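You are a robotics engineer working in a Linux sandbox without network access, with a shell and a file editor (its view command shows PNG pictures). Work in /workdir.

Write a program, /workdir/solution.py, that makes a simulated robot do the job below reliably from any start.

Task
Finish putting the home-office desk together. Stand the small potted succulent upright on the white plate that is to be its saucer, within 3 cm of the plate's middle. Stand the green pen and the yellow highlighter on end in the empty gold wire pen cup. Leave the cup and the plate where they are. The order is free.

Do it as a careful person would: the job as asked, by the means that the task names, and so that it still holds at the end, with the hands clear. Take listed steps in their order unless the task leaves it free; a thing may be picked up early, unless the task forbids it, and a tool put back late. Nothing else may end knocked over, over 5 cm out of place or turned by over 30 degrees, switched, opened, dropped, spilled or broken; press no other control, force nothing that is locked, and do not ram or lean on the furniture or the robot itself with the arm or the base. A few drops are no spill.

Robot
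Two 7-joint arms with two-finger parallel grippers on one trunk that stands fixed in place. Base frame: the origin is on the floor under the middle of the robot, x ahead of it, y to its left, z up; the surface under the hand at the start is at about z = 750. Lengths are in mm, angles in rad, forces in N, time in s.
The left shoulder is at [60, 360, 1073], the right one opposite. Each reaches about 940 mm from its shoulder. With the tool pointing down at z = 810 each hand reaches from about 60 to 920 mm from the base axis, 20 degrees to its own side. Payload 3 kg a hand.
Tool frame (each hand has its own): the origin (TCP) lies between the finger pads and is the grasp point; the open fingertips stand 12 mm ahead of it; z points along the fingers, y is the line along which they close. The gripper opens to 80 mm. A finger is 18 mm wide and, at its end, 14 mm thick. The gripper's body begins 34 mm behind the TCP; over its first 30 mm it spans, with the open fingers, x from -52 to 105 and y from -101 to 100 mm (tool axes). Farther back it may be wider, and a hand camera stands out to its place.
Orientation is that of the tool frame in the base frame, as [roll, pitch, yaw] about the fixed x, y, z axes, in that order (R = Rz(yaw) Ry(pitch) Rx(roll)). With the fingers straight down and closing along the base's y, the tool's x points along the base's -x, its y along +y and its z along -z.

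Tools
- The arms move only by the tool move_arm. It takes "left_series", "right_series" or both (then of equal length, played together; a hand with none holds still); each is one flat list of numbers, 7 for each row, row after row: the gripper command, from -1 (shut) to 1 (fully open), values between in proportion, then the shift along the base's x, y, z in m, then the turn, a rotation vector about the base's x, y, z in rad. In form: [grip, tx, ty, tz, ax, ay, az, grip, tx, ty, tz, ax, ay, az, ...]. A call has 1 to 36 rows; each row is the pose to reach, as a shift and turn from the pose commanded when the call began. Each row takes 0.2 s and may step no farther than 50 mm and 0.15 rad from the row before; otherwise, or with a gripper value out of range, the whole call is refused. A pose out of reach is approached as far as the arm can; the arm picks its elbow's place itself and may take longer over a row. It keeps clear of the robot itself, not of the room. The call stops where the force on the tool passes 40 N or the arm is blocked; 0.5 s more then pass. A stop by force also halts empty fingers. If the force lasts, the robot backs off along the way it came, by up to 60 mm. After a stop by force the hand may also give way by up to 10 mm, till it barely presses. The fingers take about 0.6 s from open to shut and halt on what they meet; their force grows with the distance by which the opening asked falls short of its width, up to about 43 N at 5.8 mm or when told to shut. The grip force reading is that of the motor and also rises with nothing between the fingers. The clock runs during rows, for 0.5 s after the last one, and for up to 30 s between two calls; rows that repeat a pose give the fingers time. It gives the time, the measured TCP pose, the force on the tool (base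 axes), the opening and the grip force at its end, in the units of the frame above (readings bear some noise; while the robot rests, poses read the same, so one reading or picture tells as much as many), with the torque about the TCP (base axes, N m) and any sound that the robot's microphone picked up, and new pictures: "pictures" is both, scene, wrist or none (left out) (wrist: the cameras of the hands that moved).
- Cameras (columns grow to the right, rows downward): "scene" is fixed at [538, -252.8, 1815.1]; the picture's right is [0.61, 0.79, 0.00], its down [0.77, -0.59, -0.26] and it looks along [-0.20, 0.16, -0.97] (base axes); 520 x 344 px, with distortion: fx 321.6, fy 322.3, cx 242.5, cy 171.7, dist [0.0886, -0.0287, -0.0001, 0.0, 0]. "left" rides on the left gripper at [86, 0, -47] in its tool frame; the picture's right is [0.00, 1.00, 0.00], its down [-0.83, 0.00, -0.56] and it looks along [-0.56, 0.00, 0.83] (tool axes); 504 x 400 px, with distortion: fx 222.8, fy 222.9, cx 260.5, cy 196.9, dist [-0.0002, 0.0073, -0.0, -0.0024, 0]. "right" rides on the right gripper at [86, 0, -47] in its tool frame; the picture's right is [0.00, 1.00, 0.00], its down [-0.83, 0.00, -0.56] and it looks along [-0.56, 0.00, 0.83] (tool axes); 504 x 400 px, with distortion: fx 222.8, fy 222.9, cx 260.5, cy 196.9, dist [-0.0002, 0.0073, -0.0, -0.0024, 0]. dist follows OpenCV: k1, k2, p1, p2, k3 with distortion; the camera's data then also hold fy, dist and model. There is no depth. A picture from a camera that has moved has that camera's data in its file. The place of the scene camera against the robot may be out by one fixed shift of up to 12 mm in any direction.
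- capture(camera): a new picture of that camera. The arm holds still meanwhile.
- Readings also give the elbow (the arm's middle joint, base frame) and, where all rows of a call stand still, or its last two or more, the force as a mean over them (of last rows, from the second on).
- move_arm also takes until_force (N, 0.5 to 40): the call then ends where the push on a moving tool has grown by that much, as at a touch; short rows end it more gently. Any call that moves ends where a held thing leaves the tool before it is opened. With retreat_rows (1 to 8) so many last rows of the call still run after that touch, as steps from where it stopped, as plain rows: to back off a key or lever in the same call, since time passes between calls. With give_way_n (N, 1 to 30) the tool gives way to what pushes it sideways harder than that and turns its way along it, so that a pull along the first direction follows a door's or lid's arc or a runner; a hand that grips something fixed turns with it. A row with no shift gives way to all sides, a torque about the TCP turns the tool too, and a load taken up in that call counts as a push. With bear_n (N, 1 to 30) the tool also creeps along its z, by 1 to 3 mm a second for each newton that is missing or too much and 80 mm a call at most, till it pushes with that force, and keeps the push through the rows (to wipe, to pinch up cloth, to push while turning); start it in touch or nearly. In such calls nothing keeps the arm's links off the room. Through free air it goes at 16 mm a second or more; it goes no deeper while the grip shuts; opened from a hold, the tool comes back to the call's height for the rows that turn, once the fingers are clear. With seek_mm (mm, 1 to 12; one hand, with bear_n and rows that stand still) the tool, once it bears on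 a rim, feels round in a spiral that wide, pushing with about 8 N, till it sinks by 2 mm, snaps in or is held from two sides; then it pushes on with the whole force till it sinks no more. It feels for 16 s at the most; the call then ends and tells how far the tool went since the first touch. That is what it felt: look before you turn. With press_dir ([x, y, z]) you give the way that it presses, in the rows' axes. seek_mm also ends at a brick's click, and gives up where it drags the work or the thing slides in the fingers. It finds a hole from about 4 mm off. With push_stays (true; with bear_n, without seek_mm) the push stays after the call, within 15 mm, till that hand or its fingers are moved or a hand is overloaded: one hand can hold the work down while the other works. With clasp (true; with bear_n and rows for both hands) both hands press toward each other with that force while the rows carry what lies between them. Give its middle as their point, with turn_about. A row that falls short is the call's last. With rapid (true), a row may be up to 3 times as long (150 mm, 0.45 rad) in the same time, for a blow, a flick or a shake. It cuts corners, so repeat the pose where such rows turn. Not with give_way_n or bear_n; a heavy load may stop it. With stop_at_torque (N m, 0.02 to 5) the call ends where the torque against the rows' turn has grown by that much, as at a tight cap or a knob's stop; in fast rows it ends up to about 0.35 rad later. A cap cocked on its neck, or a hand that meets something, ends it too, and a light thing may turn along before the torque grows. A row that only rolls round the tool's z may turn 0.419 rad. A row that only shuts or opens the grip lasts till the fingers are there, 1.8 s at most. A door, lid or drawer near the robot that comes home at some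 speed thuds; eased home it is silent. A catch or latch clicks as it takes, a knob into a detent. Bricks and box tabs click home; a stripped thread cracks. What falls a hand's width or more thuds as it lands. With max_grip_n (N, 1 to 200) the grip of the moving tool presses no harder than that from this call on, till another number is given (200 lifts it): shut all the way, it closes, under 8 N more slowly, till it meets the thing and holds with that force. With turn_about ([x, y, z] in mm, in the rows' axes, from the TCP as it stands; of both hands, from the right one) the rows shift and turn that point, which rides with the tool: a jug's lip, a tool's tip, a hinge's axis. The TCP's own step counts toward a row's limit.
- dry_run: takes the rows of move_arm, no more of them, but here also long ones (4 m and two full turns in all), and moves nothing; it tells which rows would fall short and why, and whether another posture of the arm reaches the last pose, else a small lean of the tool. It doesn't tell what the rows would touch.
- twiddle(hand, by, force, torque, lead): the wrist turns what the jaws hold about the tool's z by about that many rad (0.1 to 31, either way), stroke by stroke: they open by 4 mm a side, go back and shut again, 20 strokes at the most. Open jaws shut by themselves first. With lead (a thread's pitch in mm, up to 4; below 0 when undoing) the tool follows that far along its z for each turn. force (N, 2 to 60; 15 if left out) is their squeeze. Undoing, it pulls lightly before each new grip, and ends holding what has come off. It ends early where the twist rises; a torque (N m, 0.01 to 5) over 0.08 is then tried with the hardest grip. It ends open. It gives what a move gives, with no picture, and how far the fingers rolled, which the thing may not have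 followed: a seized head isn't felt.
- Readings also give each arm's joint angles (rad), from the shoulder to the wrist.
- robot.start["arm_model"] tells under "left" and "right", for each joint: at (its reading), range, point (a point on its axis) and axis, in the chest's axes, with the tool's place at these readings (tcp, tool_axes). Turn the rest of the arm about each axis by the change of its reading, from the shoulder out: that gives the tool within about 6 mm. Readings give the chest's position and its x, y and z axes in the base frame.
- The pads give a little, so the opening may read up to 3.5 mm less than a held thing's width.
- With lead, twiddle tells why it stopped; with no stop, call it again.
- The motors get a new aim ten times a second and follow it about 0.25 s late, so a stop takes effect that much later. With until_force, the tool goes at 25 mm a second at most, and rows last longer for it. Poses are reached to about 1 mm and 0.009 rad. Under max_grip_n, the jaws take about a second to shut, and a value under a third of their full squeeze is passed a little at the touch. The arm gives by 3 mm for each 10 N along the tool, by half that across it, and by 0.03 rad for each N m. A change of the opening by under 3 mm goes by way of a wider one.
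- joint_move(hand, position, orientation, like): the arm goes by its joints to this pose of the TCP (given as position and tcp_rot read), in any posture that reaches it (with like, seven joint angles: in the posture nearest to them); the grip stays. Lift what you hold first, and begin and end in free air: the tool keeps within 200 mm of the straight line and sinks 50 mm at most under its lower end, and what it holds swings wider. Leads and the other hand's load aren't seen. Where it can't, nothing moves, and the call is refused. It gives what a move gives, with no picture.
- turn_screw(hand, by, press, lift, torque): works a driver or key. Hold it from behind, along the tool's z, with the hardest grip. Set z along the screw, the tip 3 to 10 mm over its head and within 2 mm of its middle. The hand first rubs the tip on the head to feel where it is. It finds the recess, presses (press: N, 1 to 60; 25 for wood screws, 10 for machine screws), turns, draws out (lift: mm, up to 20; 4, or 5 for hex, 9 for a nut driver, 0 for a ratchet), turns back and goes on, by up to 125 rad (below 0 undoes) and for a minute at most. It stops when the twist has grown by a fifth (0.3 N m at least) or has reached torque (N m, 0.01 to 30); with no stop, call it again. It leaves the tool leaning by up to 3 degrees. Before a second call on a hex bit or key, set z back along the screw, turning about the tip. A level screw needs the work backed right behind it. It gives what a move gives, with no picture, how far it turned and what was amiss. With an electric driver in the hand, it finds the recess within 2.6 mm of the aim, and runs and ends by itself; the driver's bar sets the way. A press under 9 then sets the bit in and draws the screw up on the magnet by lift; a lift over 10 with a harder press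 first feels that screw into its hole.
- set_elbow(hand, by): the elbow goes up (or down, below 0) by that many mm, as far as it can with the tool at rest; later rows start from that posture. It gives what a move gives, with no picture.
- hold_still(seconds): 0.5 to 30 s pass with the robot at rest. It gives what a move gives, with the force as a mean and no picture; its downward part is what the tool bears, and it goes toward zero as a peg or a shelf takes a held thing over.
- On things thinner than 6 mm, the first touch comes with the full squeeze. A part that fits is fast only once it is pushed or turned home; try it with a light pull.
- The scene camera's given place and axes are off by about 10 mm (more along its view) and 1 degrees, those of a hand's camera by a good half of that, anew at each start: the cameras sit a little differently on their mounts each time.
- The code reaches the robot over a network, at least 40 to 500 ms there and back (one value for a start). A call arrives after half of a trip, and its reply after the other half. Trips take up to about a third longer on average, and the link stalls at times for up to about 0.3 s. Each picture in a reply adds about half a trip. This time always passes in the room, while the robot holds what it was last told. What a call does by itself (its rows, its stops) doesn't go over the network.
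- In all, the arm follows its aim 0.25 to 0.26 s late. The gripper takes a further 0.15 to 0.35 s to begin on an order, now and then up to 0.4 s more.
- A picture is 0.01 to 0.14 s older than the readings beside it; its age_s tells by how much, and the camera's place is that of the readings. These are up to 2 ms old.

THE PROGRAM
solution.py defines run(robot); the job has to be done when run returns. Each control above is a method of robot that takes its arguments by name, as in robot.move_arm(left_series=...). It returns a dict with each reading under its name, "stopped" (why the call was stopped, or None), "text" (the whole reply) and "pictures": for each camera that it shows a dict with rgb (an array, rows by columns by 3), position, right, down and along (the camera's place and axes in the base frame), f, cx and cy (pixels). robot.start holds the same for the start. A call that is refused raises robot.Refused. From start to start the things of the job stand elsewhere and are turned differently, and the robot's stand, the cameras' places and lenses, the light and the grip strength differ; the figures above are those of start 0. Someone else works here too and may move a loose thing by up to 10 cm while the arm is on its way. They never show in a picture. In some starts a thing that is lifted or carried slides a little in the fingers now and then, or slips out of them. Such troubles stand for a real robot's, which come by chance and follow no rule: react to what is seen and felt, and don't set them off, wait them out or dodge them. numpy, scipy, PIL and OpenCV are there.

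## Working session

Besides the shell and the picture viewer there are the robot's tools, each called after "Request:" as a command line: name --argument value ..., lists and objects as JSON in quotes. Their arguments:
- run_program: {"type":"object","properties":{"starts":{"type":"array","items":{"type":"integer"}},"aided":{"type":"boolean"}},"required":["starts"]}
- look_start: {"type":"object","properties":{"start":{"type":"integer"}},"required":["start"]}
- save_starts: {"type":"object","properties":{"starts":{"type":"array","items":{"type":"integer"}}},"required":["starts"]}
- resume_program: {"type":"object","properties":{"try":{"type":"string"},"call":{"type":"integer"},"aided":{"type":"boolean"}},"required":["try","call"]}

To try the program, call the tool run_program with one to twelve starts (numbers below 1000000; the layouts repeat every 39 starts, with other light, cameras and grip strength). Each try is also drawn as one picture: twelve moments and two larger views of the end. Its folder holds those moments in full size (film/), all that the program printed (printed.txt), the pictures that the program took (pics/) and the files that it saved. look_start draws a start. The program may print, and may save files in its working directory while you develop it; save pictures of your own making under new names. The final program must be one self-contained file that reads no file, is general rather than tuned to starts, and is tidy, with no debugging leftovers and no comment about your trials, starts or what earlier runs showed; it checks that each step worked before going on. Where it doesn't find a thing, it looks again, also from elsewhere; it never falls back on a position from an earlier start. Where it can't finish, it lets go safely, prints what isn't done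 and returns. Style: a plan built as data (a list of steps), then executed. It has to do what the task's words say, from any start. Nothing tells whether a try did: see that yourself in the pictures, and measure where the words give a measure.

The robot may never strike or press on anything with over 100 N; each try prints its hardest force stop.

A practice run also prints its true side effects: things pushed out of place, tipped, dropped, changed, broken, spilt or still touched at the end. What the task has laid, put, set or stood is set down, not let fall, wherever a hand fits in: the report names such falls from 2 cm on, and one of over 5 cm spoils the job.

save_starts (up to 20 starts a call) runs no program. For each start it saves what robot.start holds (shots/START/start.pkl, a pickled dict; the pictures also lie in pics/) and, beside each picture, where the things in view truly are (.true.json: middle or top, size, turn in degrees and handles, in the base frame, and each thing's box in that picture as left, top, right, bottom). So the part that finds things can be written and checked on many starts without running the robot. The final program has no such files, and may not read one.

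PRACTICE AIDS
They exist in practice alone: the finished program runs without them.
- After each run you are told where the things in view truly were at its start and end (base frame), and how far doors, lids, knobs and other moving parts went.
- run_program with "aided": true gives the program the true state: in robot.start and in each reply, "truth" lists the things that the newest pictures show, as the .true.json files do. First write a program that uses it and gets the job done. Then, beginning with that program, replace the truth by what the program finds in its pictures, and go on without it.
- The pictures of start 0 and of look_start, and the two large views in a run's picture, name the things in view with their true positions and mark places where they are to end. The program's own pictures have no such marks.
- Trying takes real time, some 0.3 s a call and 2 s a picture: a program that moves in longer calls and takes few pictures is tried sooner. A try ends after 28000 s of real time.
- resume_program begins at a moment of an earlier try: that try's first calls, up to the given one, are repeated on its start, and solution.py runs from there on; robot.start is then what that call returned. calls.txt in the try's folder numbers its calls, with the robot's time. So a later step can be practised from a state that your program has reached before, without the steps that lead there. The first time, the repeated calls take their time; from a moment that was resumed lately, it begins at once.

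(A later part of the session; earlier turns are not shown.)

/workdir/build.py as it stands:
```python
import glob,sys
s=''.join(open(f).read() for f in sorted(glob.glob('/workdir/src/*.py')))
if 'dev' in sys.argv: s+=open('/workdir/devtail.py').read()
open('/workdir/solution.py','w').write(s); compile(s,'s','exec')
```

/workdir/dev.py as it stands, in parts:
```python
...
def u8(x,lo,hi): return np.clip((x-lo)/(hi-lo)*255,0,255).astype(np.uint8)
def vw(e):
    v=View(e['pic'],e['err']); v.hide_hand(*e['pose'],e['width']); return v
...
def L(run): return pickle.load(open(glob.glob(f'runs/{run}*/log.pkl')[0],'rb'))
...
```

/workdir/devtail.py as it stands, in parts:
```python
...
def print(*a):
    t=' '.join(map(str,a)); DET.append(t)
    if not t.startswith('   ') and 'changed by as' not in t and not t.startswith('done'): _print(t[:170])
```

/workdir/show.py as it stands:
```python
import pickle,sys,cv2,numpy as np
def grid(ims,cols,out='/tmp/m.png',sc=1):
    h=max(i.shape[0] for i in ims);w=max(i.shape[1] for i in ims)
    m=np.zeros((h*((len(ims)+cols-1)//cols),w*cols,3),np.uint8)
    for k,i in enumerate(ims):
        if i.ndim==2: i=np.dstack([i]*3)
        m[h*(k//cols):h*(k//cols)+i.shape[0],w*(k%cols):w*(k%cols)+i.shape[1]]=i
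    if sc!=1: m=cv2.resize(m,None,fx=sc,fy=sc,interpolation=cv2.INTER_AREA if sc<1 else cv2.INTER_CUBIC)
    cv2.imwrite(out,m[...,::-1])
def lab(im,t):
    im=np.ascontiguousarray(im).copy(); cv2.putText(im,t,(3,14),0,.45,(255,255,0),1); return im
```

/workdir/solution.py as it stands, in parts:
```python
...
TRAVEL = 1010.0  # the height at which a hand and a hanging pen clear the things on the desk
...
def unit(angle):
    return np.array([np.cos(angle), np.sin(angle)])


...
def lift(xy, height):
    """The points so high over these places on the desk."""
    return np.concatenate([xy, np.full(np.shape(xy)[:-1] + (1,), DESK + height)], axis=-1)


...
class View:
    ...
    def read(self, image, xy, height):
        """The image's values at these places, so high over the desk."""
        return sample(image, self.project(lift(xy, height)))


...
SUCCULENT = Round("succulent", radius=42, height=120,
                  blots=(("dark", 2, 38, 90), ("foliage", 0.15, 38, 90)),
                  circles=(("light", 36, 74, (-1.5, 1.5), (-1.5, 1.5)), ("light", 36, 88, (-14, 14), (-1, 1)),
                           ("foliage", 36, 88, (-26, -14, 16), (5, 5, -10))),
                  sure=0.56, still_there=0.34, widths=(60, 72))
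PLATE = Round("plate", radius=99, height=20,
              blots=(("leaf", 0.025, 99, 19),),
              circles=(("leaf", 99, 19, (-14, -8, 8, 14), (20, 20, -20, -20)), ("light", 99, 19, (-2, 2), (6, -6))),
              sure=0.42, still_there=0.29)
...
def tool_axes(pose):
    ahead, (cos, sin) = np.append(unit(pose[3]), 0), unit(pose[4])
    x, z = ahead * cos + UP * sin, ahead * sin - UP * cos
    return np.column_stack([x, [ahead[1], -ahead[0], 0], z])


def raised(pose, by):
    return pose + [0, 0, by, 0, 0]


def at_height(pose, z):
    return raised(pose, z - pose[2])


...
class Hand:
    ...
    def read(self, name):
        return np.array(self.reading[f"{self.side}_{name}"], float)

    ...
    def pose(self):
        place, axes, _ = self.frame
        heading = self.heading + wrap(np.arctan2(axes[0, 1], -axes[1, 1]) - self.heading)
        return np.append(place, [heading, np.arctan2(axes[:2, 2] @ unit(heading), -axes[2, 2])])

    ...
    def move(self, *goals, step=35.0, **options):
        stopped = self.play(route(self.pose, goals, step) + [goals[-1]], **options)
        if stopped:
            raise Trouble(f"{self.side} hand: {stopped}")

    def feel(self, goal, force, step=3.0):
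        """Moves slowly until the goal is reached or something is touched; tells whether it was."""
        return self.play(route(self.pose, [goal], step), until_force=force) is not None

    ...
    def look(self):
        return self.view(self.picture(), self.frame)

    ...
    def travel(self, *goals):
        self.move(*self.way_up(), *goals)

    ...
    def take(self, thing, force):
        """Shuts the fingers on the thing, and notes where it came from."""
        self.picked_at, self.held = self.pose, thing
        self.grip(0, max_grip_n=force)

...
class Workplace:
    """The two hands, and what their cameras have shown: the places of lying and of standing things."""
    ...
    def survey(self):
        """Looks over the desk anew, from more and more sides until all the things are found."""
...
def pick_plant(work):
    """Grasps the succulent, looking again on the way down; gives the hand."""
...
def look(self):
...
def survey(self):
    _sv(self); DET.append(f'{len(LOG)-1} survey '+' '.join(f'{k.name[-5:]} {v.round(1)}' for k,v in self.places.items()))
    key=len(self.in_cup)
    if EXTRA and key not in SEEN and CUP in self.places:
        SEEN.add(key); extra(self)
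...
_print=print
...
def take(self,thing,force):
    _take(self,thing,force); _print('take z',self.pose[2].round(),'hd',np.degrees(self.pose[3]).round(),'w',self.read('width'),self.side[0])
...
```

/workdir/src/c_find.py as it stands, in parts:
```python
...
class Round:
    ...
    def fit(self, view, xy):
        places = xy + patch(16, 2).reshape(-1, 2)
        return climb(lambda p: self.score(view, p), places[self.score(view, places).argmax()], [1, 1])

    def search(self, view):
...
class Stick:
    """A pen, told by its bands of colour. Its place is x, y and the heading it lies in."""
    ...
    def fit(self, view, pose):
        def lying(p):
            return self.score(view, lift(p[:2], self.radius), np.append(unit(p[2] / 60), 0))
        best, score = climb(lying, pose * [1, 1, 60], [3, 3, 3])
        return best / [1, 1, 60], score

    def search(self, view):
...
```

View /tmp/m.png

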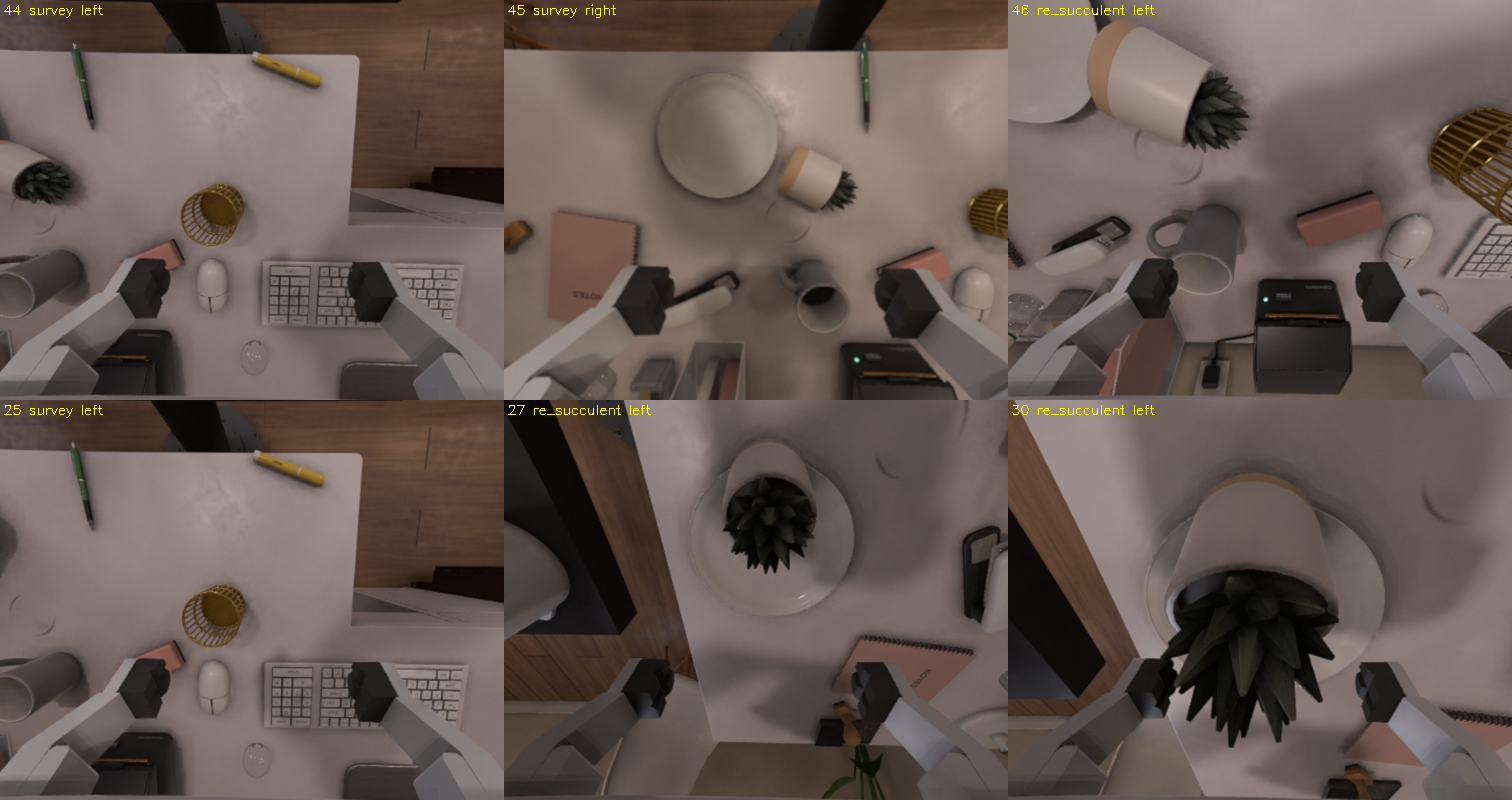

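```bash
cd /workdir && python - <<'E'
from dev import *
log=L('016_start14')
for i in (5,6,25,26,44,45): print(i,log[i]['time'],log[i]['err'])
E
grep -E "^[0-9]+ (9[0-9]|10[0-9])\.|^[0-9]+ (26[0-9]|27[0-9]|28[0-9]|29[0-9])\." runs/016_start14/calls.txt | tr '\n' ';' | cut -c1-1500; echo; wc -l runs/016_start8/calls.txt; tail -75 runs/016_start8/calls.txt | head -30 | tr '\n' ';'; ls runs/016_start14 runs/016_start8; cat src/d_arm.py
```

```text
5 83.2 [-0.2  5.7 -1.5 -1. ]
6 94.3 [-4.   6.8 11.  -0.7]
25 274.6 [-0.2  5.7 -1.5 -1. ]
26 285.9 [-4.   6.8 11.  -0.7]
44 463.2 [-0.2  5.7 -1.5 -1. ]
45 475.2 [-4.   6.8 11.  -0.7]
33 94.3 s move_arm;34 94.5 s capture;35 98.3 s move_arm;93 262.5 s move_arm;94 264.4 s move_arm;95 266.6 s move_arm;96 270.7 s move_arm;97 274.6 s move_arm;98 274.8 s capture;99 278.8 s move_arm;100 285.9 s move_arm;101 286.1 s capture;102 289.9 s move_arm;

146 runs/016_start8/calls.txt
72 192.6 s move_arm;73 194.9 s move_arm;74 198.5 s move_arm;75 202.1 s move_arm;76 202.2 s capture;77 206.2 s move_arm;78 213.2 s move_arm;79 213.3 s capture;80 217.2 s move_arm;81 225.5 s move_arm;82 225.6 s capture;83 229.5 s move_arm;84 237.9 s move_arm;85 238.1 s capture;86 241.9 s move_arm;87 250.6 s move_arm;88 250.7 s capture;89 255.6 s move_arm;90 264.8 s move_arm;91 264.9 s capture;92 269.9 s move_arm;93 276.0 s move_arm;94 276.1 s capture;95 278.9 s move_arm;96 286.2 s move_arm;97 286.3 s capture;98 289.1 s move_arm;99 297.9 s move_arm;100 298.0 s capture;101 302.5 s move_arm;runs/016_start14:
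calls.txt
det.txt
film
film.png
log.pkl
pics
printed.txt
solution.py

runs/016_start8:
calls.txt
film
film.png
pics
printed.txt
solution.py


# ---------------------------------------------------------------- poses, room and reach
# A pose is [x, y, z, heading, tilt]. At no tilt the fingers point down and the camera's side faces the heading;
# tilt swings the fingers toward the heading. The fingers always close along a level line.

def tool_axes(pose):
    ahead, (cos, sin) = np.append(unit(pose[3]), 0), unit(pose[4])
    x, z = ahead * cos + UP * sin, ahead * sin - UP * cos
    return np.column_stack([x, [ahead[1], -ahead[0], 0], z])


def raised(pose, by):
    return pose + [0, 0, by, 0, 0]


def at_height(pose, z):
    return raised(pose, z - pose[2])


def route(start, goals, step=35.0):
    """Even steps from the start through the goals, with a moment's rest at each."""
    poses = []
    for a, b in itertools.pairwise([start, *goals]):
        count = max(np.linalg.norm((b - a)[:3]) / step, np.linalg.norm((b - a)[3:]) / min(0.12, step / 100))
        poses += [*np.linspace(a, b, int(count) + 2)[1:], b]
    return poses


def headings_like(heading):
    """The turns of the wrist that give this heading."""
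    middle = np.pi + wrap(heading - np.pi)
    return [h for h in middle + 2 * np.pi * np.arange(-1, 2) if abs(h - np.pi) < 4.2]


def finger_points(width):
    return np.array([(x, side * (width / 2 + y), z) for x in (-9, 9) for side in (1, -1)
                     for z in np.linspace(12, -30, 7) for y in (0, 14 + max(0, -0.6 * z))])


def swept(poses, points):
    """Where points of the tool come to lie at each of the poses."""
    return np.array([points @ tool_axes(pose).T + pose[:3] for pose in poses])


def tube(xy, inner, outer, height):
    """An upright ring or post, as a function that gives the distance of points from it."""
    def distance(points):
        out = np.linalg.norm(points[..., :2] - xy, axis=-1)
        return np.hypot(np.maximum(np.maximum(inner - out, out - outer), 0),
                        np.maximum(points[..., 2] - DESK - height, 0))
    return distance


def rod(a, b, radius):
    def distance(points):
        share = np.clip((points - a) @ (b - a) / ((b - a) @ (b - a)), 0, 1)
        return np.linalg.norm(points - a - share[..., None] * (b - a), axis=-1) - radius
    return distance


def crowding(points, obstacles, padding=0.0):
    """A cost that grows as the points near any obstacle, and is endless where they touch one."""
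    gaps = np.array([(distance(points) - padding).min() for distance in obstacles])
    return np.inf if gaps.min() < 3 else np.sum(np.maximum(20 / gaps - 1, 0))


class Arm:
    """The arm's kinematics, to tell beforehand how it will follow a route."""

    def __init__(self, start, side):
        model = start["arm_model"][side]
        chest, origin = np.array(start["chest axes"], float), np.array(start["chest position"], float)
        self.home = np.array(model["at"], float)
        self.low, self.high = np.array(model["range"], float).T
        self.pivots = np.array(model["point"]) @ chest + origin
        self.spins = np.array(model["axis"]) @ chest
        self.place = np.array(model["tcp"]) @ chest + origin
        self.axes = (np.array(model["tool_axes"]) @ chest).T

    def forward(self, joints):
        """The tool's place and axes, and each joint's pivot and axis."""
        turns = Rotation.from_rotvec(self.spins * (joints - self.home)[:, None]).as_matrix()
        rotation, shift, pivots, spins = np.eye(3), np.zeros(3), np.empty((7, 3)), np.empty((7, 3))
        for i in range(7):
            pivots[i], spins[i] = rotation @ self.pivots[i] + shift, rotation @ self.spins[i]
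            rotation = rotation @ turns[i]
            shift = pivots[i] - rotation @ self.pivots[i]
        return rotation @ self.place + shift, rotation @ self.axes, pivots, spins

    def follow(self, joints, poses):
        """The joint angles and pivots along the poses, by least joint motion; None where it would fall short."""
        track, places = [], []
        for pose in poses:
            goal = tool_axes(pose)
            for _ in range(6):
                place, axes, pivots, spins = self.forward(joints)
                turn = goal @ axes.T
                miss = np.append((pose[:3] - place) / 1000, (turn - turn.T)[[2, 0, 1], [1, 2, 0]] / 2)
                if abs(miss).max() < 0.002:
                    break
                jacobian = np.vstack([np.cross(spins, place - pivots).T / 1000, spins.T])
                change = jacobian.T @ np.linalg.solve(jacobian @ jacobian.T + 1e-4 * np.eye(6), miss)
                joints = np.clip(joints + change, self.low, self.high)
            else:
                return None
            track.append(joints)
            places.append(pivots)
        return np.array(track), np.array(places)

    def strain(self, track):
        """A cost for long joint travel, for joints near their stops and for a stretched elbow."""
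        margins = np.minimum(track - self.low, self.high - track).min(axis=0)
        travel = abs(np.diff(track, axis=0))
        return (0.08 * travel.sum() + np.sum(np.maximum(0.45 - margins, 0) ** 2) * 40
                + 20 * max(travel.max() - 0.25, 0) + 6 * max(0.9 - abs(track[:, 3]).min(), 0))
```

```bash
cd /workdir && grep -E "^[0-9]+ (4[6-8][0-9])\." runs/016_start14/calls.txt | tr '\n' ';'; grep -E "^(30|31|32|33|34|35) " runs/016_start14/calls.txt | tr '\n' ';'
cat > exp0.py <<'E'


def say(hand,tag):
    hand.look()
    t=TRUTH['potted succulent']; c=np.array(t['centre']); _print(tag,'pot',c,'tilt',t.get('tilt'),'yaw',t.get('yaw'),'tcp',hand.pose.round(2),'w',hand.read('width'),'F',hand.read('ft_force'),'M',hand.read('moment'),'g',hand.read('grip_force'))
def begin(robot):
    _print([k for k in robot.start if 'left' not in k and 'right' not in k])
    work=Workplace(robot)
    for h,e in zip(work.hands,ERRS): h.camera_error=np.array(e)
    for h in work.hands: h.resting_joints=h.read('joint angles')
    return work
def run(robot):
    try: body(begin(robot))
    finally: pickle.dump(LOG,open('log.pkl','wb')); open('det.txt','w').write('\n'.join(DET))
ERRS=([-0.2,5.7,-1.5,-1.],[-4.,6.8,11.,-0.7])
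E
cat > exp1.py <<'E'
def body(work):
    work.survey()
    hand=pick_plant(work); say(hand,'taken')
    z=hand.pose[2]
    for k in (4,8,16,25):
        hand.move(at_height(hand.pose,z+k),step=10); say(hand,f'up {k}')
    for k in range(3):
        p=hand.pose; p[:2]+=(work.places[PLATE]-p[:2])/(3-k); hand.move(p,step=16); say(hand,'carry')
E
python build.py dev && cat exp0.py exp1.py >> solution.py
```

```text
162 463.2 s move_arm;163 463.4 s capture;164 467.2 s move_arm;165 475.2 s move_arm;166 475.4 s capture;167 479.4 s move_arm;168 489.4 s move_arm;169 489.6 s capture;30 83.2 s move_arm;31 83.3 s capture;32 87.1 s move_arm;33 94.3 s move_arm;34 94.5 s capture;35 98.3 s move_arm;
```

Request:
resume_program --try "016_start14" --call 35 --aided true

```text
start 14: the program crashed; ended at 153 s after 31 calls; force stops 0; side effects: succulent is still touched; potted succulent was let fall 2 cm into its place; picture: runs/017_start14/film.png
truly, at the start (base frame, mm): potted succulent middle [523.0, 1.0, 810.0], turned 142.0 degrees; side plate middle [427.0, -321.0, 760.0], turned -165.0 degrees; pen middle [346.0, -77.0, 755.0], turned 6.0 degrees; pen cup top [550.0, 160.0, 753.0], turned -90.0 degrees; highlighter middle [313.0, 275.0, 758.0], turned 71.0 degrees; pen cup middle [550.0, 160.0, 801.0], turned -90.0 degrees; mug middle [670.0, -170.0, 797.0], turned -120.0 degrees; stapler arm middle [716.0, -361.0, 791.0], turned to -0.0 degrees (shut 0.0, open 9.0); mouse middle [710.0, 140.0, 766.0], turned -90.0 degrees; number pad plus key middle [695.0, 262.0, 761.0], slid to -0.0 (shut 0.0, open 2.0); number pad clear key middle [674.0, 291.0, 761.0], slid to -0.0 (shut 0.0, open 2.0); number pad dot key middle [695.0, 281.0,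 761.0], slid to -0.0 (shut 0.0, open 2.0); stapler middle [715.0, -360.0, 766.0], turned -62.0 degrees; number pad dash key middle [715.0, 262.0, 761.0], slid to -0.0 (shut 0.0, open 2.0); left mouse button middle [740.0, 153.0, 767.0], slid to -0.0 (shut 0.0, open 1.0); number pad three key middle [715.0, 281.0, 761.0], slid to -0.0 (shut 0.0, open 2.0)
truly, at the end (base frame, mm): potted succulent middle [429.0, -286.0, 816.0], turned 146.0 degrees; side plate middle [427.0, -321.0, 760.0], turned -166.0 degrees; pen middle [346.0, -77.0, 755.0], turned 6.0 degrees; highlighter middle [313.0, 275.0, 758.0], turned 71.0 degrees; mug middle [670.0, -170.0, 797.0], turned -120.0 degrees; stapler arm middle [716.0, -361.0, 791.0], turned to -0.0 degrees (shut 0.0, open 9.0); stapler middle [715.0, -360.0, 766.0], turned -62.0 degrees; right desk drawer middle [450.0, -555.0, 654.0], slid to 0.0 (shut 0.0, open 320.0); notebook middle [670.0, -560.0, 756.0], turned -99.0 degrees; rubber stamp middle [600.0, -700.0, 789.0], turned -55.0 degrees; whiteboard eraser middle [660.0, 25.0, 764.0], turned -66.0 degrees; ink pad middle [625.0, -800.0, 758.0], turned -90.0 degrees; middle desk drawer middle [450.0, 74.0, 654.0], slid to 0.0 (shut 0.0, open 320.0)
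truly, parts that move: stapler arm turns from 0 (shut) to 9 (open) degrees: -0 at the start, -0 to -0 on the way, -0 at the end; number pad plus key slides from 0 (shut) to 2 (open) mm: -0 at the start, -0 to -0 on the way, -0 at the end; number pad clear key slides from 0 (shut) to 2 (open) mm: -0 at the start, -0 to -0 on the way, -0 at the end; number pad dot key slides from 0 (shut) to 2 (open) mm: -0 at the start, -0 to -0 on the way, -0 at the end; number pad dash key slides from 0 (shut) to 2 (open) mm: -0 at the start, -0 to -0 on the way, -0 at the end; left mouse button slides from 0 (shut) to 1 (open) mm: -0 at the start, -0 to -0 on the way, -0 at the end; number pad three key slides from 0 (shut) to 2 (open) mm: -0 at the start, -0 to -0 on the way, -0 at the end; number pad zero key slides from 0 (shut) to 2 (open) mm: -0 at the start, -0 to -0 on the way, -0 at the end
['stopped', 'text', 'time', 'chest position', 'chest axes', 'truth', 'pictures', 'arm_model']
taken pot [ 428. -274.  821.] tilt 9 yaw 143.0 tcp [ 428.2  -281.6   852.5     1.57    0.01] w 69.0 F [-0.5  0.7 -0.2] M [-0.03  0.05  0.03] g 20.1
up 4 pot [ 428. -273.  824.] tilt 9 yaw 143.0 tcp [ 428.3  -280.9   855.4     1.57    0.01] w 69.0 F [-0.6  0.6 -2.8] M [-0.02 -0.02  0.  ] g 19.8
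up 8 pot [ 429. -273.  830.] tilt 9 yaw 143.0 tcp [ 429.   -280.7   861.8     1.57    0.  ] w 69.0 F [-1.   0.1 -2.5] M [-0.02 -0.01  0.02] g 20.4
up 16 pot [ 429. -273.  836.] tilt 9 yaw 143.0 tcp [ 428.8  -281.1   868.      1.57    0.  ] w 69.0 F [-0.2  0.8 -1.7] M [-0.03  0.01  0.02] g 19.6
up 25 pot [ 428. -273.  847.] tilt 9 yaw 143.0 tcp [ 428.9  -280.6   878.4     1.57    0.01] w 69.0 F [ 1.  -0.3 -2. ] M [-0.02 -0.01  0.05] g 20.0
carry pot [ 429. -284.  847.] tilt 9 yaw 143.0 tcp [ 429.1  -292.6   878.2     1.57    0.01] w 69.0 F [-0.7 -0.1 -3.3] M [-0.02  0.03 -0.02] g 19.9
carry pot [ 429. -289.  816.] tilt 0 yaw 145.0 tcp [ 428.5  -306.1   878.7     1.57    0.01] w 63.4 F [0.4 0.1 0.6] M [ 0.02 -0.01  0.01] g 0.0
153 l n=3 [ 429.5 -319.4  878.7    1.6    0. ] err [-0.6 12.4  2.4] w 34.1 F [1.5 0.2 2.6] q [ 0.94  0.91  0.19  1.18 -0.18  1.07 -0.43] dq 0.1 stopped in row 1 (left han
Traceback (most recent call last):
  File "solution.py", line 1173, in run
    try: body(begin(robot))
         ~~~~^^^^^^^^^^^^^^
  File "solution.py", line 1183, in body
    p=hand.pose; p[:2]+=(work.places[PLATE]-p[:2])/(3-k); hand.move(p,step=16); say(hand,'carry')
                                                          ~~~~~~~~~^^^^^^^^^^^
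  File "solution.py", line 575, in move
    raise Trouble(f"{self.side} hand: {stopped}")
<run_path>.Trouble: left hand: stopped in row 1 (left hand): the held thing left the tool; the commanded pose is now the measured one
```

```bash
cd /workdir && cut -c1-190 runs/015_start92/det.txt | head -50; echo; grep -l "left the tool" runs/01[0-5]*/det.txt | while read f; do echo $f; grep -B1 -A1 "^[0-9]* [lr] n=.*stopped in row" $f | grep -E "n=|stand the" | cut -c1-110; done | head -120
```

```text
1 survey ulent [524.8  -1.1] n cup [549.8 162.7] ghter [314.3 273.9   1.2] n pen [350.4 -74.3   6.4] plate [ 426.1 -326.1]
2 refind succulent [523.64   0.58] 2.0
3 refind succulent [523.86   0.25] 0.4
4 refind succulent [523.17   0.3 ] 0.7
72 l n=24 [ 426.1 -326.1  877.     3.1   -0. ] err [16.5 49.5  6.1] w 47.9 F [ 1.2 -0.7 11.9] q [ 0.84  0.83  0.26  1.33 -0.23  1.    1.15] dq 0.27 stopped in row 20 (left hand): the held th
stand the succulent on the plate: left hand: stopped in row 20 (left hand): the held thing left the tool; the commanded pose is now the measured one
6 survey n cup [549.8 162.6] ghter [314.  273.5   1.2] n pen [350.1 -74.7   0.1] ulent [ 440.4 -279.2] plate [ 425.5 -326.7]
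7 refind succulent [ 444.81 -272.95] 7.7
8 refind succulent [ 446.92 -275.68] 3.4
124 l n=15 [ 445.9 -274.3  846.     3.1    0. ] err [-1.5 -0.5  0.6] w 79.9 F [-0.6 -0.4 -0.3] q [ 0.86  0.89  0.23  1.32 -0.23  0.95  1.14] dq 0.01 stopped in row 15 (left hand): the force 
9 refind succulent [ 449.5  -279.06] 4.3
stand the succulent on the plate: the succulent is not in the fingers
11 survey n cup [549.7 162.4] ghter [314.1 273.9   1.2] n pen [350.5 -74.7   6.4] ulent [ 441. -280.] plate [ 426.2 -326.9]
12 refind succulent [ 453.56 -275.6 ] 13.3
13 refind succulent [ 446.47 -276.55] 7.2
14 refind succulent [ 448.77 -279.33] 3.6
stand the succulent on the plate: the succulent is not in the fingers
16 survey n cup [549.8 162.3] ghter [314.  273.5   1.2] n pen [350.3 -74.9   6.4] ulent [ 441.  -280.5] plate [ 426.  -326.9]
17 refind succulent [ 453.86 -275.96] 13.6
18 refind succulent [ 446.66 -277.16] 7.3
233 l n=16 [ 450.3 -276.6  846.     3.1    0. ] err [-2.2 -0.7  0.1] w 79.9 F [0.8 0.2 0. ] q [ 0.86  0.9   0.23  1.3  -0.23  0.96  1.14] dq 0.01 stopped in row 16 (left hand): the force on 
19 refind succulent [ 449.49 -280.74] 4.6
240 l n=6 [ 426.  -326.9  877.     3.1   -0. ] err [ 0.7 -0.6  1.8] w 45.9 F [-0.9  0.8  0.9] q [ 0.95  1.    0.23  1.03 -0.22  1.13  1.18] dq 0.02 stopped in row 6 (left hand): the held thi
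stand the succulent on the plate: left hand: stopped in row 6 (left hand): the held thing left the tool; the commanded pose is now the measured one
21 survey n cup [549.9 161.8] ghter [314.3 273.7   1.3] n pen [350.6 -74.9   6.4] ulent [ 429.5 -331.4] plate [ 425.9 -325.2]
22 refind yellow highlighter [311.89 273.74   1.24] 2.8
23 refind yellow highlighter [311.87 274.28   1.24] 0.6
24 refind yellow highlighter [311.98 274.61   1.23] 0.7
25 refind yellow highlighter [311.78 274.49   1.23] 0.3
27 refind pen cup [547.49 161.64] 2.4
28 slid [ 0.12  0.   -0.92 -9.51  0.   10.29] 0.92 w 15.0
29 refind pen cup [548.29 160.95] 1.1
30 slid [-0.01  0.   -0.78 -9.44  0.   10.23] 0.95 w 15.0
328 l n=39 [565.9 173.4 864.2   1.6  -0.8] err [0.6 0.8 3.3] w 15.0 F [-0.2  0.1  0.7] q [ 0.93  0.5  -0.81  2.23  1.49  1.17 -2.48] dq 0.02 stopped in row 3 (left hand): the force on the to
31 cup round True pose [566.5  174.2  867.5    1.57  -0.84]
36 standing yellow highlighter [569.3  162.99 753.  ] [566.61 162.87 874.97] 0.82
36 survey n cup [550.3 160.6] n pen [350.3 -74.8   0.1] ulent [ 429.3 -331.3] plate [ 425.8 -325.7]
37 refind green pen [345.56 -74.68   0.1 ] 4.8
38 refind green pen [345.71 -74.5    0.11] 1.1
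39 refind green pen [345.83 -73.97   0.11] 0.6
40 refind green pen [346.15 -74.13   0.11] 0.4
405 l n=6 [295.9 -79.6 805.1   0.1   0.3] err [-0.6 -0.7  0.3] w 0.1 F [ 0.  -0.2 -0.6] q [ 1.49  0.39 -0.38  2.42 -0.51  0.29 -1.41] dq 0.01 stopped in row 6 (left hand): the held thing lef
stand the pen in the cup: left hand: stopped in row 6 (left hand): the held thing left the tool; the commanded pose is now the measured one
46 standing yellow highlighter [569.43 162.65 753.  ] [566.28 163.01 874.96] 0.81
46 standing green pen [520.02 142.72 753.  ] [520.02 142.72 895.  ] 0.00
46 survey n cup [550.  160.7] n pen [348.9 -76.1   6.4] ulent [ 429.2 -331.4] plate [ 425.4 -324.8]
47 refind green pen [344.16 -76.31   6.43] 4.8
48 refind green pen [344.18 -75.87   6.43] 0.7
49 refind green pen [344.17 -75.55   6.44] 0.6
50 refind green pen [344.3  -75.41   6.44] 0.3

runs/010_start19/det.txt
86 r n=21 [ 349.6 -473.1  838.     3.1    0.2] err [-1.7 -0.8 10.6] w 69.1 F [-0.5  0.8 -2.5] q [-0.2  -0.1  -
194 r n=8 [ 516.4  144.4 1013.9    4.7   -0.9] err [-0.2  1.6 -0.3] w 0.0 F [0.  0.1 0.1] q [-0.11  0.49  1.  
stand the highlighter in the cup: right hand: stopped in row 8 (right hand): the held thing left the tool; the
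262 l n=6 [540.2 364.1 805.2   4.4   0.5] err [-0.3 -0.1  0.3] w 0.1 F [ 0.4 -0.4  0. ] q [-0.05  0.41 -0.07  
stand the highlighter in the cup: left hand: stopped in row 6 (left hand): the held thing left the tool; the c
343 l n=39 [499.3 181.4 873.4   1.6  -1.4] err [-0.4  0.4  0.8] w 11.0 F [ 0.1 -0.7  0.8] q [ 0.56  0.47 -0.58
439 l n=27 [ 428.   159.6 1010.     1.6   -0.2] err [38.8 70.  -0.7] w 0.0 F [-0.2  0.5  0.3] q [ 0.3  -0.24  
stand the highlighter in the cup: left hand: stopped in row 18 (left hand): the held thing left the tool; the 
runs/010_start20/det.txt
88 r n=21 [ 418.2 -388.6  838.     3.1    0.2] err [-1.   0.2 11.3] w 69.2 F [-0.4  0.3 -2.9] q [-0.1   0.02  
177 l n=6 [366.1 281.4 805.2   1.5   0.5] err [ 0.2 -0.3 -0.5] w 0.0 F [0.3 0.6 1.4] q [ 0.2   0.11  0.16  2.7
stand the highlighter in the cup: left hand: stopped in row 6 (left hand): the held thing left the tool; the c
248 l n=24 [ 491.   123.8 1010.     2.1   -0.2] err [-29.3  66.5   0.7] w 0.1 F [ 0.7  0.1 -0.5] q [ 0.19 -0.2
stand the highlighter in the cup: left hand: stopped in row 18 (left hand): the held thing left the tool; the 
331 l n=39 [550.4 178.8 870.6   1.6  -1.4] err [ 0.9 -0.5  1.8] w 7.9 F [0.9 0.  0.8] q [ 0.23  0.52 -0.24  2.
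452 r n=39 [568.  139.9 866.    4.7  -1. ] err [-0.  -0.3  0.2] w 15.9 F [-0.5  0.1  0.8] q [-0.07  0.94  0.93
runs/010_start25/det.txt
132 r n=22 [ 396.8 -412.5  838.     3.1    0.2] err [ 0.   0.7 15.3] w 68.8 F [ 0.1 -0.7 -3.4] q [-0.59 -0.04 
203 l n=40 [549.3 175.2 863.2   1.6  -1.1] err [ 1.  -0.3  3. ] w 15.0 F [0.2 0.8 0.1] q [ 0.32  0.42 -0.25  2
298 l n=17 [ 488.3  126.5 1010.     2.1   -0.2] err [-27.3 -29.5   1.6] w 0.0 F [ 0.2 -1.2 -0.3] q [ 0.53 -0.1
stand the pen in the cup: left hand: stopped in row 14 (left hand): the held thing left the tool; the commande
361 l n=9 [454.9  59.5 765.1   1.6   0.3] err [-1.1 -1.4 -0.7] w 35.3 F [1.  0.7 0.5] q [ 0.55  0.53  0.13  2.
383 l n=39 [520.4 178.8 875.    2.1  -1.4] err [ 0.2 -0.7  5.5] w 9.1 F [-0.4 -0.4  0.7] q [ 0.61  0.32 -0.5  
runs/014_start80/det.txt
74 l n=22 [ 362.7 -176.5  838.     3.1   -0. ] err [-0.  -0.5 16.1] w 68.4 F [ 0.2  0.5 -3.2] q [ 0.71  0.54  
133 l n=8 [ 454.5  384.3 1010.     4.6    0.5] err [-0.8 -2.2  0.8] w 0.0 F [-0.2  0.5  0.8] q [ 0.07 -0.29 -0
stand the highlighter in the cup: left hand: stopped in row 8 (left hand): the held thing left the tool; the c
271 l n=28 [ 428.8  209.2 1010.     1.6   -0.2] err [16.1 99.9 -0.1] w 0.2 F [ 0.1 -1.   1.5] q [ 0.35 -0.29 -
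stand the highlighter in the cup: left hand: stopped in row 13 (left hand): the held thing left the tool; the 
355 l n=39 [498.8 232.1 874.7   1.6  -1.4] err [ 0.1 -0.9 55.8] w 0.2 F [ 0.8 -0.1 -0.1] q [ 1.77 -0.71 -1.9  
stand the pen in the cup: the green pen is not in the fingers
runs/014_start82/det.txt
119 l n=21 [ 380.1 -259.5  838.     3.1   -0. ] err [ 1.  -0.5 15.4] w 68.4 F [ 0.5  0.  -2.3] q [ 0.84  0.74 
177 l n=6 [455.1 307.1 765.8   4.4   0.5] err [0.4 0.1 0.2] w 15.1 F [ 0.1 -0.7  0.6] q [ 0.22  0.38 -0.17  2.
188 l n=27 [ 476.5  160.7 1010.     1.6   -0.2] err [-1.6 14.6  0.1] w 0.0 F [ 1.1 -0.5  0.4] q [ 0.55 -0.23 -
stand the highlighter in the cup: left hand: stopped in row 24 (left hand): the held thing left the tool; the 
267 r n=6 [416.3 264.5 806.1   5.4   0.5] err [ 0.4 -0.5  0.4] w 0.0 F [-0.7  0.5  0.4] q [ 0.95  1.07  0.35  
stand the highlighter in the cup: right hand: stopped in row 6 (right hand): the held thing left the tool; the
350 r n=8 [ 418.3  265.5 1010.     5.4    0.5] err [ 0.4 -0.1 -8.6] w 0.3 F [-0.4  0.2  1.5] q [ 0.95  0.84  0
stand the highlighter in the cup: right hand: stopped in row 8 (right hand): the held thing left the tool; the
438 l n=22 [ 486.3  123.6 1010.     2.1   -0.2] err [ -8.4 -13.6   0.2] w 0.0 F [ 0.3 -0.1  0.2] q [ 0.29 -0.1
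stand the pen in the cup: left hand: stopped in row 18 (left hand): the held thing left the tool; the commande
537 r n=39 [547.4 138.7 868.9   4.7  -1.4] err [ 0.9 -0.2  2.7] w 7.9 F [0.  0.  0.8] q [ 0.1   0.79  0.59  1.
624 l n=10 [ 476.6  158.5 1010.     1.6   -0.2] err [ 0.4 -1.  -0.4] w 0.0 F [ 0.2 -0.4  0.2] q [ 0.41 -0.2   
stand the highlighter in the cup: left hand: stopped in row 10 (left hand): the held thing left the tool; the 
runs/015_start84/det.txt
75 r n=21 [ 478.  -371.8  838.     3.1    0. ] err [-0.9  1.9 12.2] w 69.0 F [ 1.   0.7 -3.5] q [-0.01  0.08 -
135 r n=8 [ 456.5  281.7 1010.     5.5    0.5] err [ 0.4 -1.6  2.4] w 0.0 F [-0.9  0.1  0. ] q [ 1.    0.99  0
stand the highlighter in the cup: right hand: stopped in row 8 (right hand): the held thing left the tool; the
227 l n=39 [616.6 174.5 872.1   1.6  -1.1] err [-0.7 -0.9 50. ] w 0.0 F [-0.2 -0.6 -1.1] q [ 0.11  0.41 -0.05 
stand the highlighter in the cup: the yellow highlighter is not in the fingers
304 l n=8 [ 458.8   19.9 1010.     0.7    0.3] err [ -0.7   1.4 -33. ] w 0.2 F [-1.1 -0.5  2. ] q [ 0.61  0.05
stand the pen in the cup: left hand: stopped in row 7 (left hand): the held thing left the tool; the commanded
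399 l n=39 [582.7 185.4 870.9   2.1  -1.4] err [0.2 1.1 1.8] w 8.1 F [ 0.6  0.3 -0.3] q [ 0.38  0.42 -0.31  2.
runs/015_start92/det.txt
72 l n=24 [ 426.1 -326.1  877.     3.1   -0. ] err [16.5 49.5  6.1] w 47.9 F [ 1.2 -0.7 11.9] q [ 0.84  0.83  
stand the succulent on the plate: left hand: stopped in row 20 (left hand): the held thing left the tool; the 
124 l n=15 [ 445.9 -274.3  846.     3.1    0. ] err [-1.5 -0.5  0.6] w 79.9 F [-0.6 -0.4 -0.3] q [ 0.86  0.89 
233 l n=16 [ 450.3 -276.6  846.     3.1    0. ] err [-2.2 -0.7  0.1] w 79.9 F [0.8 0.2 0. ] q [ 0.86  0.9   0.
240 l n=6 [ 426.  -326.9  877.     3.1   -0. ] err [ 0.7 -0.6  1.8] w 45.9 F [-0.9  0.8  0.9] q [ 0.95  1.    
stand the succulent on the plate: left hand: stopped in row 6 (left hand): the held thing left the tool; the c
328 l n=39 [565.9 173.4 864.2   1.6  -0.8] err [0.6 0.8 3.3] w 15.0 F [-0.2  0.1  0.7] q [ 0.93  0.5  -0.81  2
405 l n=6 [295.9 -79.6 805.1   0.1   0.3] err [-0.6 -0.7  0.3] w 0.1 F [ 0.  -0.2 -0.6] q [ 1.49  0.39 -0.38  
stand the pen in the cup: left hand: stopped in row 6 (left hand): the held thing left the tool; the commanded
490 l n=15 [ 480.   160.7 1010.     1.6   -0.2] err [-73.3 -96.5   0.8] w 0.0 F [0.5 1.5 0. ] q [ 1.35 -0.24 -
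stand the pen in the cup: left hand: stopped in row 10 (left hand): the held thing left the tool; the commande
571 l n=12 [ 480.1  159.9 1010.     1.6   -0.2] err [-34.1 -41.9   0.2] w 0.0 F [ 0.2 -0.2 -0.3] q [ 1.28 -0.2
stand the pen in the cup: left hand: stopped in row 9 (left hand): the held thing left the tool; the commanded
668 l n=39 [550.  194.3 873.9   1.6  -1.4] err [-0.3  0.9  1.1] w 11.2 F [ 0.2 -1.5  0.5] q [ 1.9  -1.19 -1.95
runs/015_start94/det.txt
109 r n=21 [ 496.  -387.4  838.     3.1   -0. ] err [ 0.1 -0.8 14.4] w 68.9 F [-0.8  0.2 -2.5] q [-0.02  0.12 
282 l n=8 [ 480.7   93.8 1010.     4.3    0.3] err [ -1.7   0.7 -23.4] w 0.2 F [-0.2 -0.9  1.1] q [ 0.24 -0.05
stand the pen in the cup: left hand: stopped in row 7 (left hand): the held thing left the tool; the commanded
386 l n=39 [629.6 183.3 874.4   2.1  -1.4] err [-0.  -0.1  0.8] w 9.0 F [-0.4  0.5  0.8] q [-0.07  0.48  0.15 
runs/015_start95/det.txt
118 r n=6 [518.3 -23.4 877.    3.1   0.3] err [ 1.3 -1.4  1.8] w 34.6 F [ 0.9 -1.3  2.9] q [ 0.21  0.46  0.41 
stand the succulent on the plate: right hand: stopped in row 6 (right hand): the held thing left the tool; the
182 r n=21 [ 380.5 -389.8  838.     3.1    0.2] err [ 1.4  0.4 17.1] w 68.5 F [-0.5  0.5 -2.4] q [-0.29 -0.08 
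334 l n=39 [568.2 170.8 871.4   1.6  -1.1] err [ -0.2  -0.4 129. ] w 0.1 F [ 0.5 -0.5 -0.4] q [ 0.4   0.14 -0.
stand the highlighter in the cup: the yellow highlighter is not in the fingers
434 l n=39 [566.3 196.3 874.6   1.   -1.4] err [0.2 0.1 1.1] w 11.2 F [-0.2  0.   1.1] q [ 0.15  0.73 -0.22  1
```

```bash
cd /workdir && cat > t27.py <<'E'
from dev import *
TP=Stick("toppled",length=120,radius=40,bands=(("yellow",((-60,-43),)),("dark",((15,50),))),sure=.5,still_there=.4,sure_in_cup=1,grips=(30,),tilt=.7,berth=(0,0),lean=0)
log=L('016_start14')
for i in [0,1,2,5,6,7,12,13,25,26,27,44,45,46,47,48,49]:
    e=log[i]; v=vw(e); t=time.time()
    r=sorted(TP.search(v),key=lambda f:-f[1])
    print(i,e['tag'],e['hand'][0],e['T']['potted succulent']['centre'],e['T']['potted succulent']['tilt'],[(p[:2].round(),round(np.degrees(p[2])%360),round(s,2)) for p,s in r[:2]],round(time.time()-t,1))
E
python t27.py
```

```text
0 survey l [523.0, 1.0, 810.0] 0 [(array([289., 292.]), 162, np.float64(0.43)), (array([588., 137.]), 324, np.float64(0.39))] 1.6
1 survey r [523.0, 1.0, 810.0] 0 [(array([525.,  37.]), 259, np.float64(0.58)), (array([567., 163.]), 56, np.float64(0.29))] 2.2
2 re_succulent l [523.0, 1.0, 810.0] 0 [(array([606.,  96.]), 309, np.float64(0.42)), (array([462., 170.]), 177, np.float64(0.35))] 1.6
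5 survey l [426.0, -273.0, 821.0] 9 [(array([287., 288.]), 163, np.float64(0.45)), (array([587., 136.]), 323, np.float64(0.41))] 1.8
6 survey r [426.0, -273.0, 821.0] 9 [(array([613.,  79.]), 314, np.float64(0.4)), (array([540., 129.]), 262, np.float64(0.37))] 1.9
7 re_succulent l [426.0, -273.0, 821.0] 9 [(array([ 371., -498.]), 26, np.float64(0.3)), (array([ 366., -529.]), 22, np.float64(0.29))] 1.8
12 survey l [432.0, -295.0, 816.0] 0 [(array([290., 291.]), 160, np.float64(0.43)), (array([590., 137.]), 325, np.float64(0.42))] 1.6
13 survey r [432.0, -295.0, 816.0] 0 [(array([619.,  81.]), 304, np.float64(0.41)), (array([550., 157.]), 91, np.float64(0.35))] 1.6
25 survey l [423.0, -260.0, 823.0] 17 [(array([288., 289.]), 163, np.float64(0.44)), (array([589., 137.]), 325, np.float64(0.42))] 1.7
26 survey r [423.0, -260.0, 823.0] 17 [(array([613.,  80.]), 314, np.float64(0.4)), (array([540., 132.]), 262, np.float64(0.38))] 1.8
27 re_succulent l [423.0, -260.0, 823.0] 17 [(array([ 364., -515.]), 13, np.float64(0.31)), (array([ 361., -505.]), 359, np.float64(0.26))] 1.5
44 survey l [498.0, -154.0, 790.0] 90 [(array([290., 292.]), 161, np.float64(0.45)), (array([589., 136.]), 324, np.float64(0.4))] 1.8
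45 survey r [498.0, -154.0, 790.0] 90 [(array([543., 126.]), 257, np.float64(0.38)), (array([610.,  80.]), 316, np.float64(0.38))] 1.8
46 re_succulent l [498.0, -154.0, 790.0] 90 [(array([601.,  87.]), 311, np.float64(0.46)), (array([588.,  73.]), 301, np.float64(0.39))] 1.8
47 survey l [498.0, -154.0, 790.0] 90 [(array([290., 293.]), 159, np.float64(0.45)), (array([598., 139.]), 320, np.float64(0.43))] 1.3
48 survey r [498.0, -154.0, 790.0] 90 [(array([619.,  81.]), 303, np.float64(0.42)), (array([540., 129.]), 260, np.float64(0.37))] 1.5
49 re_succulent l [498.0, -154.0, 790.0] 90 [(array([605.,  86.]), 308, np.float64(0.49)), (array([585.,  64.]), 292, np.float64(0.45))] 1.8
```

```bash
cd /workdir && python - <<'E'
from dev import *
log=L('016_start14')
ims=[]
for i in (45,46):
    v=vw(log[i]); rgb=np.float32(log[i]['pic']['rgb'])
    for n,lo,hi in (('yellow',-.1,.5),('green',-.3,.1),('light',-2,.5),('foliage',-.2,.3)):
        ims.append(lab(np.dstack([u8(getattr(v,n),lo,hi)]*3),f'{i} {n}'))
grid(ims,4,sc=.9)
TP=Stick("toppled",length=120,radius=40,bands=(("yellow",((-60,-43),)),("dark",((15,50),))),sure=.5,still_there=.4,sure_in_cup=1,grips=(30,),tilt=.7,berth=(0,0),lean=0)
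for i in (44,45,46):
    print(TP.fit(vw(log[i]),np.array([498,-154,1.1])))
E
```

```text
(array([ 504.2, -149. ,    1. ]), np.float64(0.3815135905409982))
(array([ 501.6, -153.6,    1.1]), np.float64(0.5659739644894977))
(array([ 501.2, -152.9,    1.1]), np.float64(0.5823127965809918))
```

View /tmp/m.png

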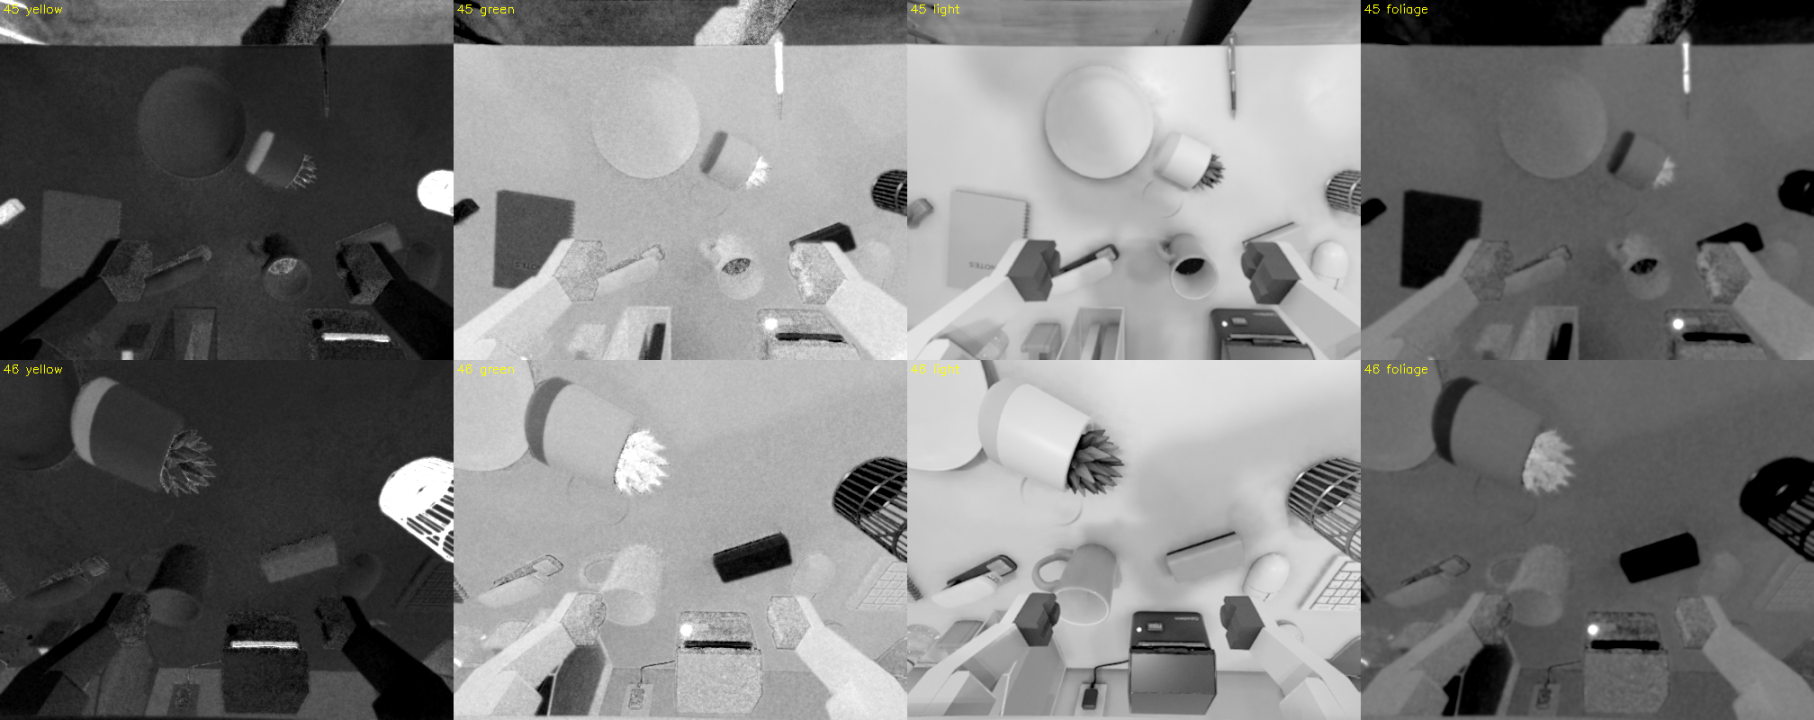

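```bash
cd /workdir && sed -i "s/    _print(\[k for k in robot.start.*$//" exp0.py && cat > exp1.py <<'E'
TP=Stick("toppled",length=120,radius=40,bands=(("yellow",((-60,-43),)),("dark",((15,50),))),sure=.5,still_there=.4,sure_in_cup=1,grips=(30,),tilt=.7,berth=(0,0),lean=0)
def body(work):
    hand=work.hands[0]
    c=np.array([498,-154.]); a=1.1; tilt=0.6
    g=np.append(lift(c+30*unit(a),42),[a+np.pi,tilt])
    back=np.append(-tool_axes(g)[:,2],[0,0])
    hand.travel(at_height(g+60*back,TRAVEL)); say(hand,'high')
    hand.move(raised(g+60*back,60)); say(hand,'mid')
    hand.move(g+60*back,step=10,until_force=5); say(hand,'near')
    hand.feel(g,3,step=4); say(hand,'at')
    hand.take(SUCCULENT,22); say(hand,'taken')
    for k in (10,30,50,70,85):
        hand.move(raised(g,k),step=8); say(hand,f'up {k}')
    for t in (0.3,0,-0.3):
        p=raised(g,85); p[4]=t; hand.move(p,step=10); say(hand,f'tilt {t}')
E
python build.py dev && cat exp0.py exp1.py >> solution.py
```

```text
(no output)
```

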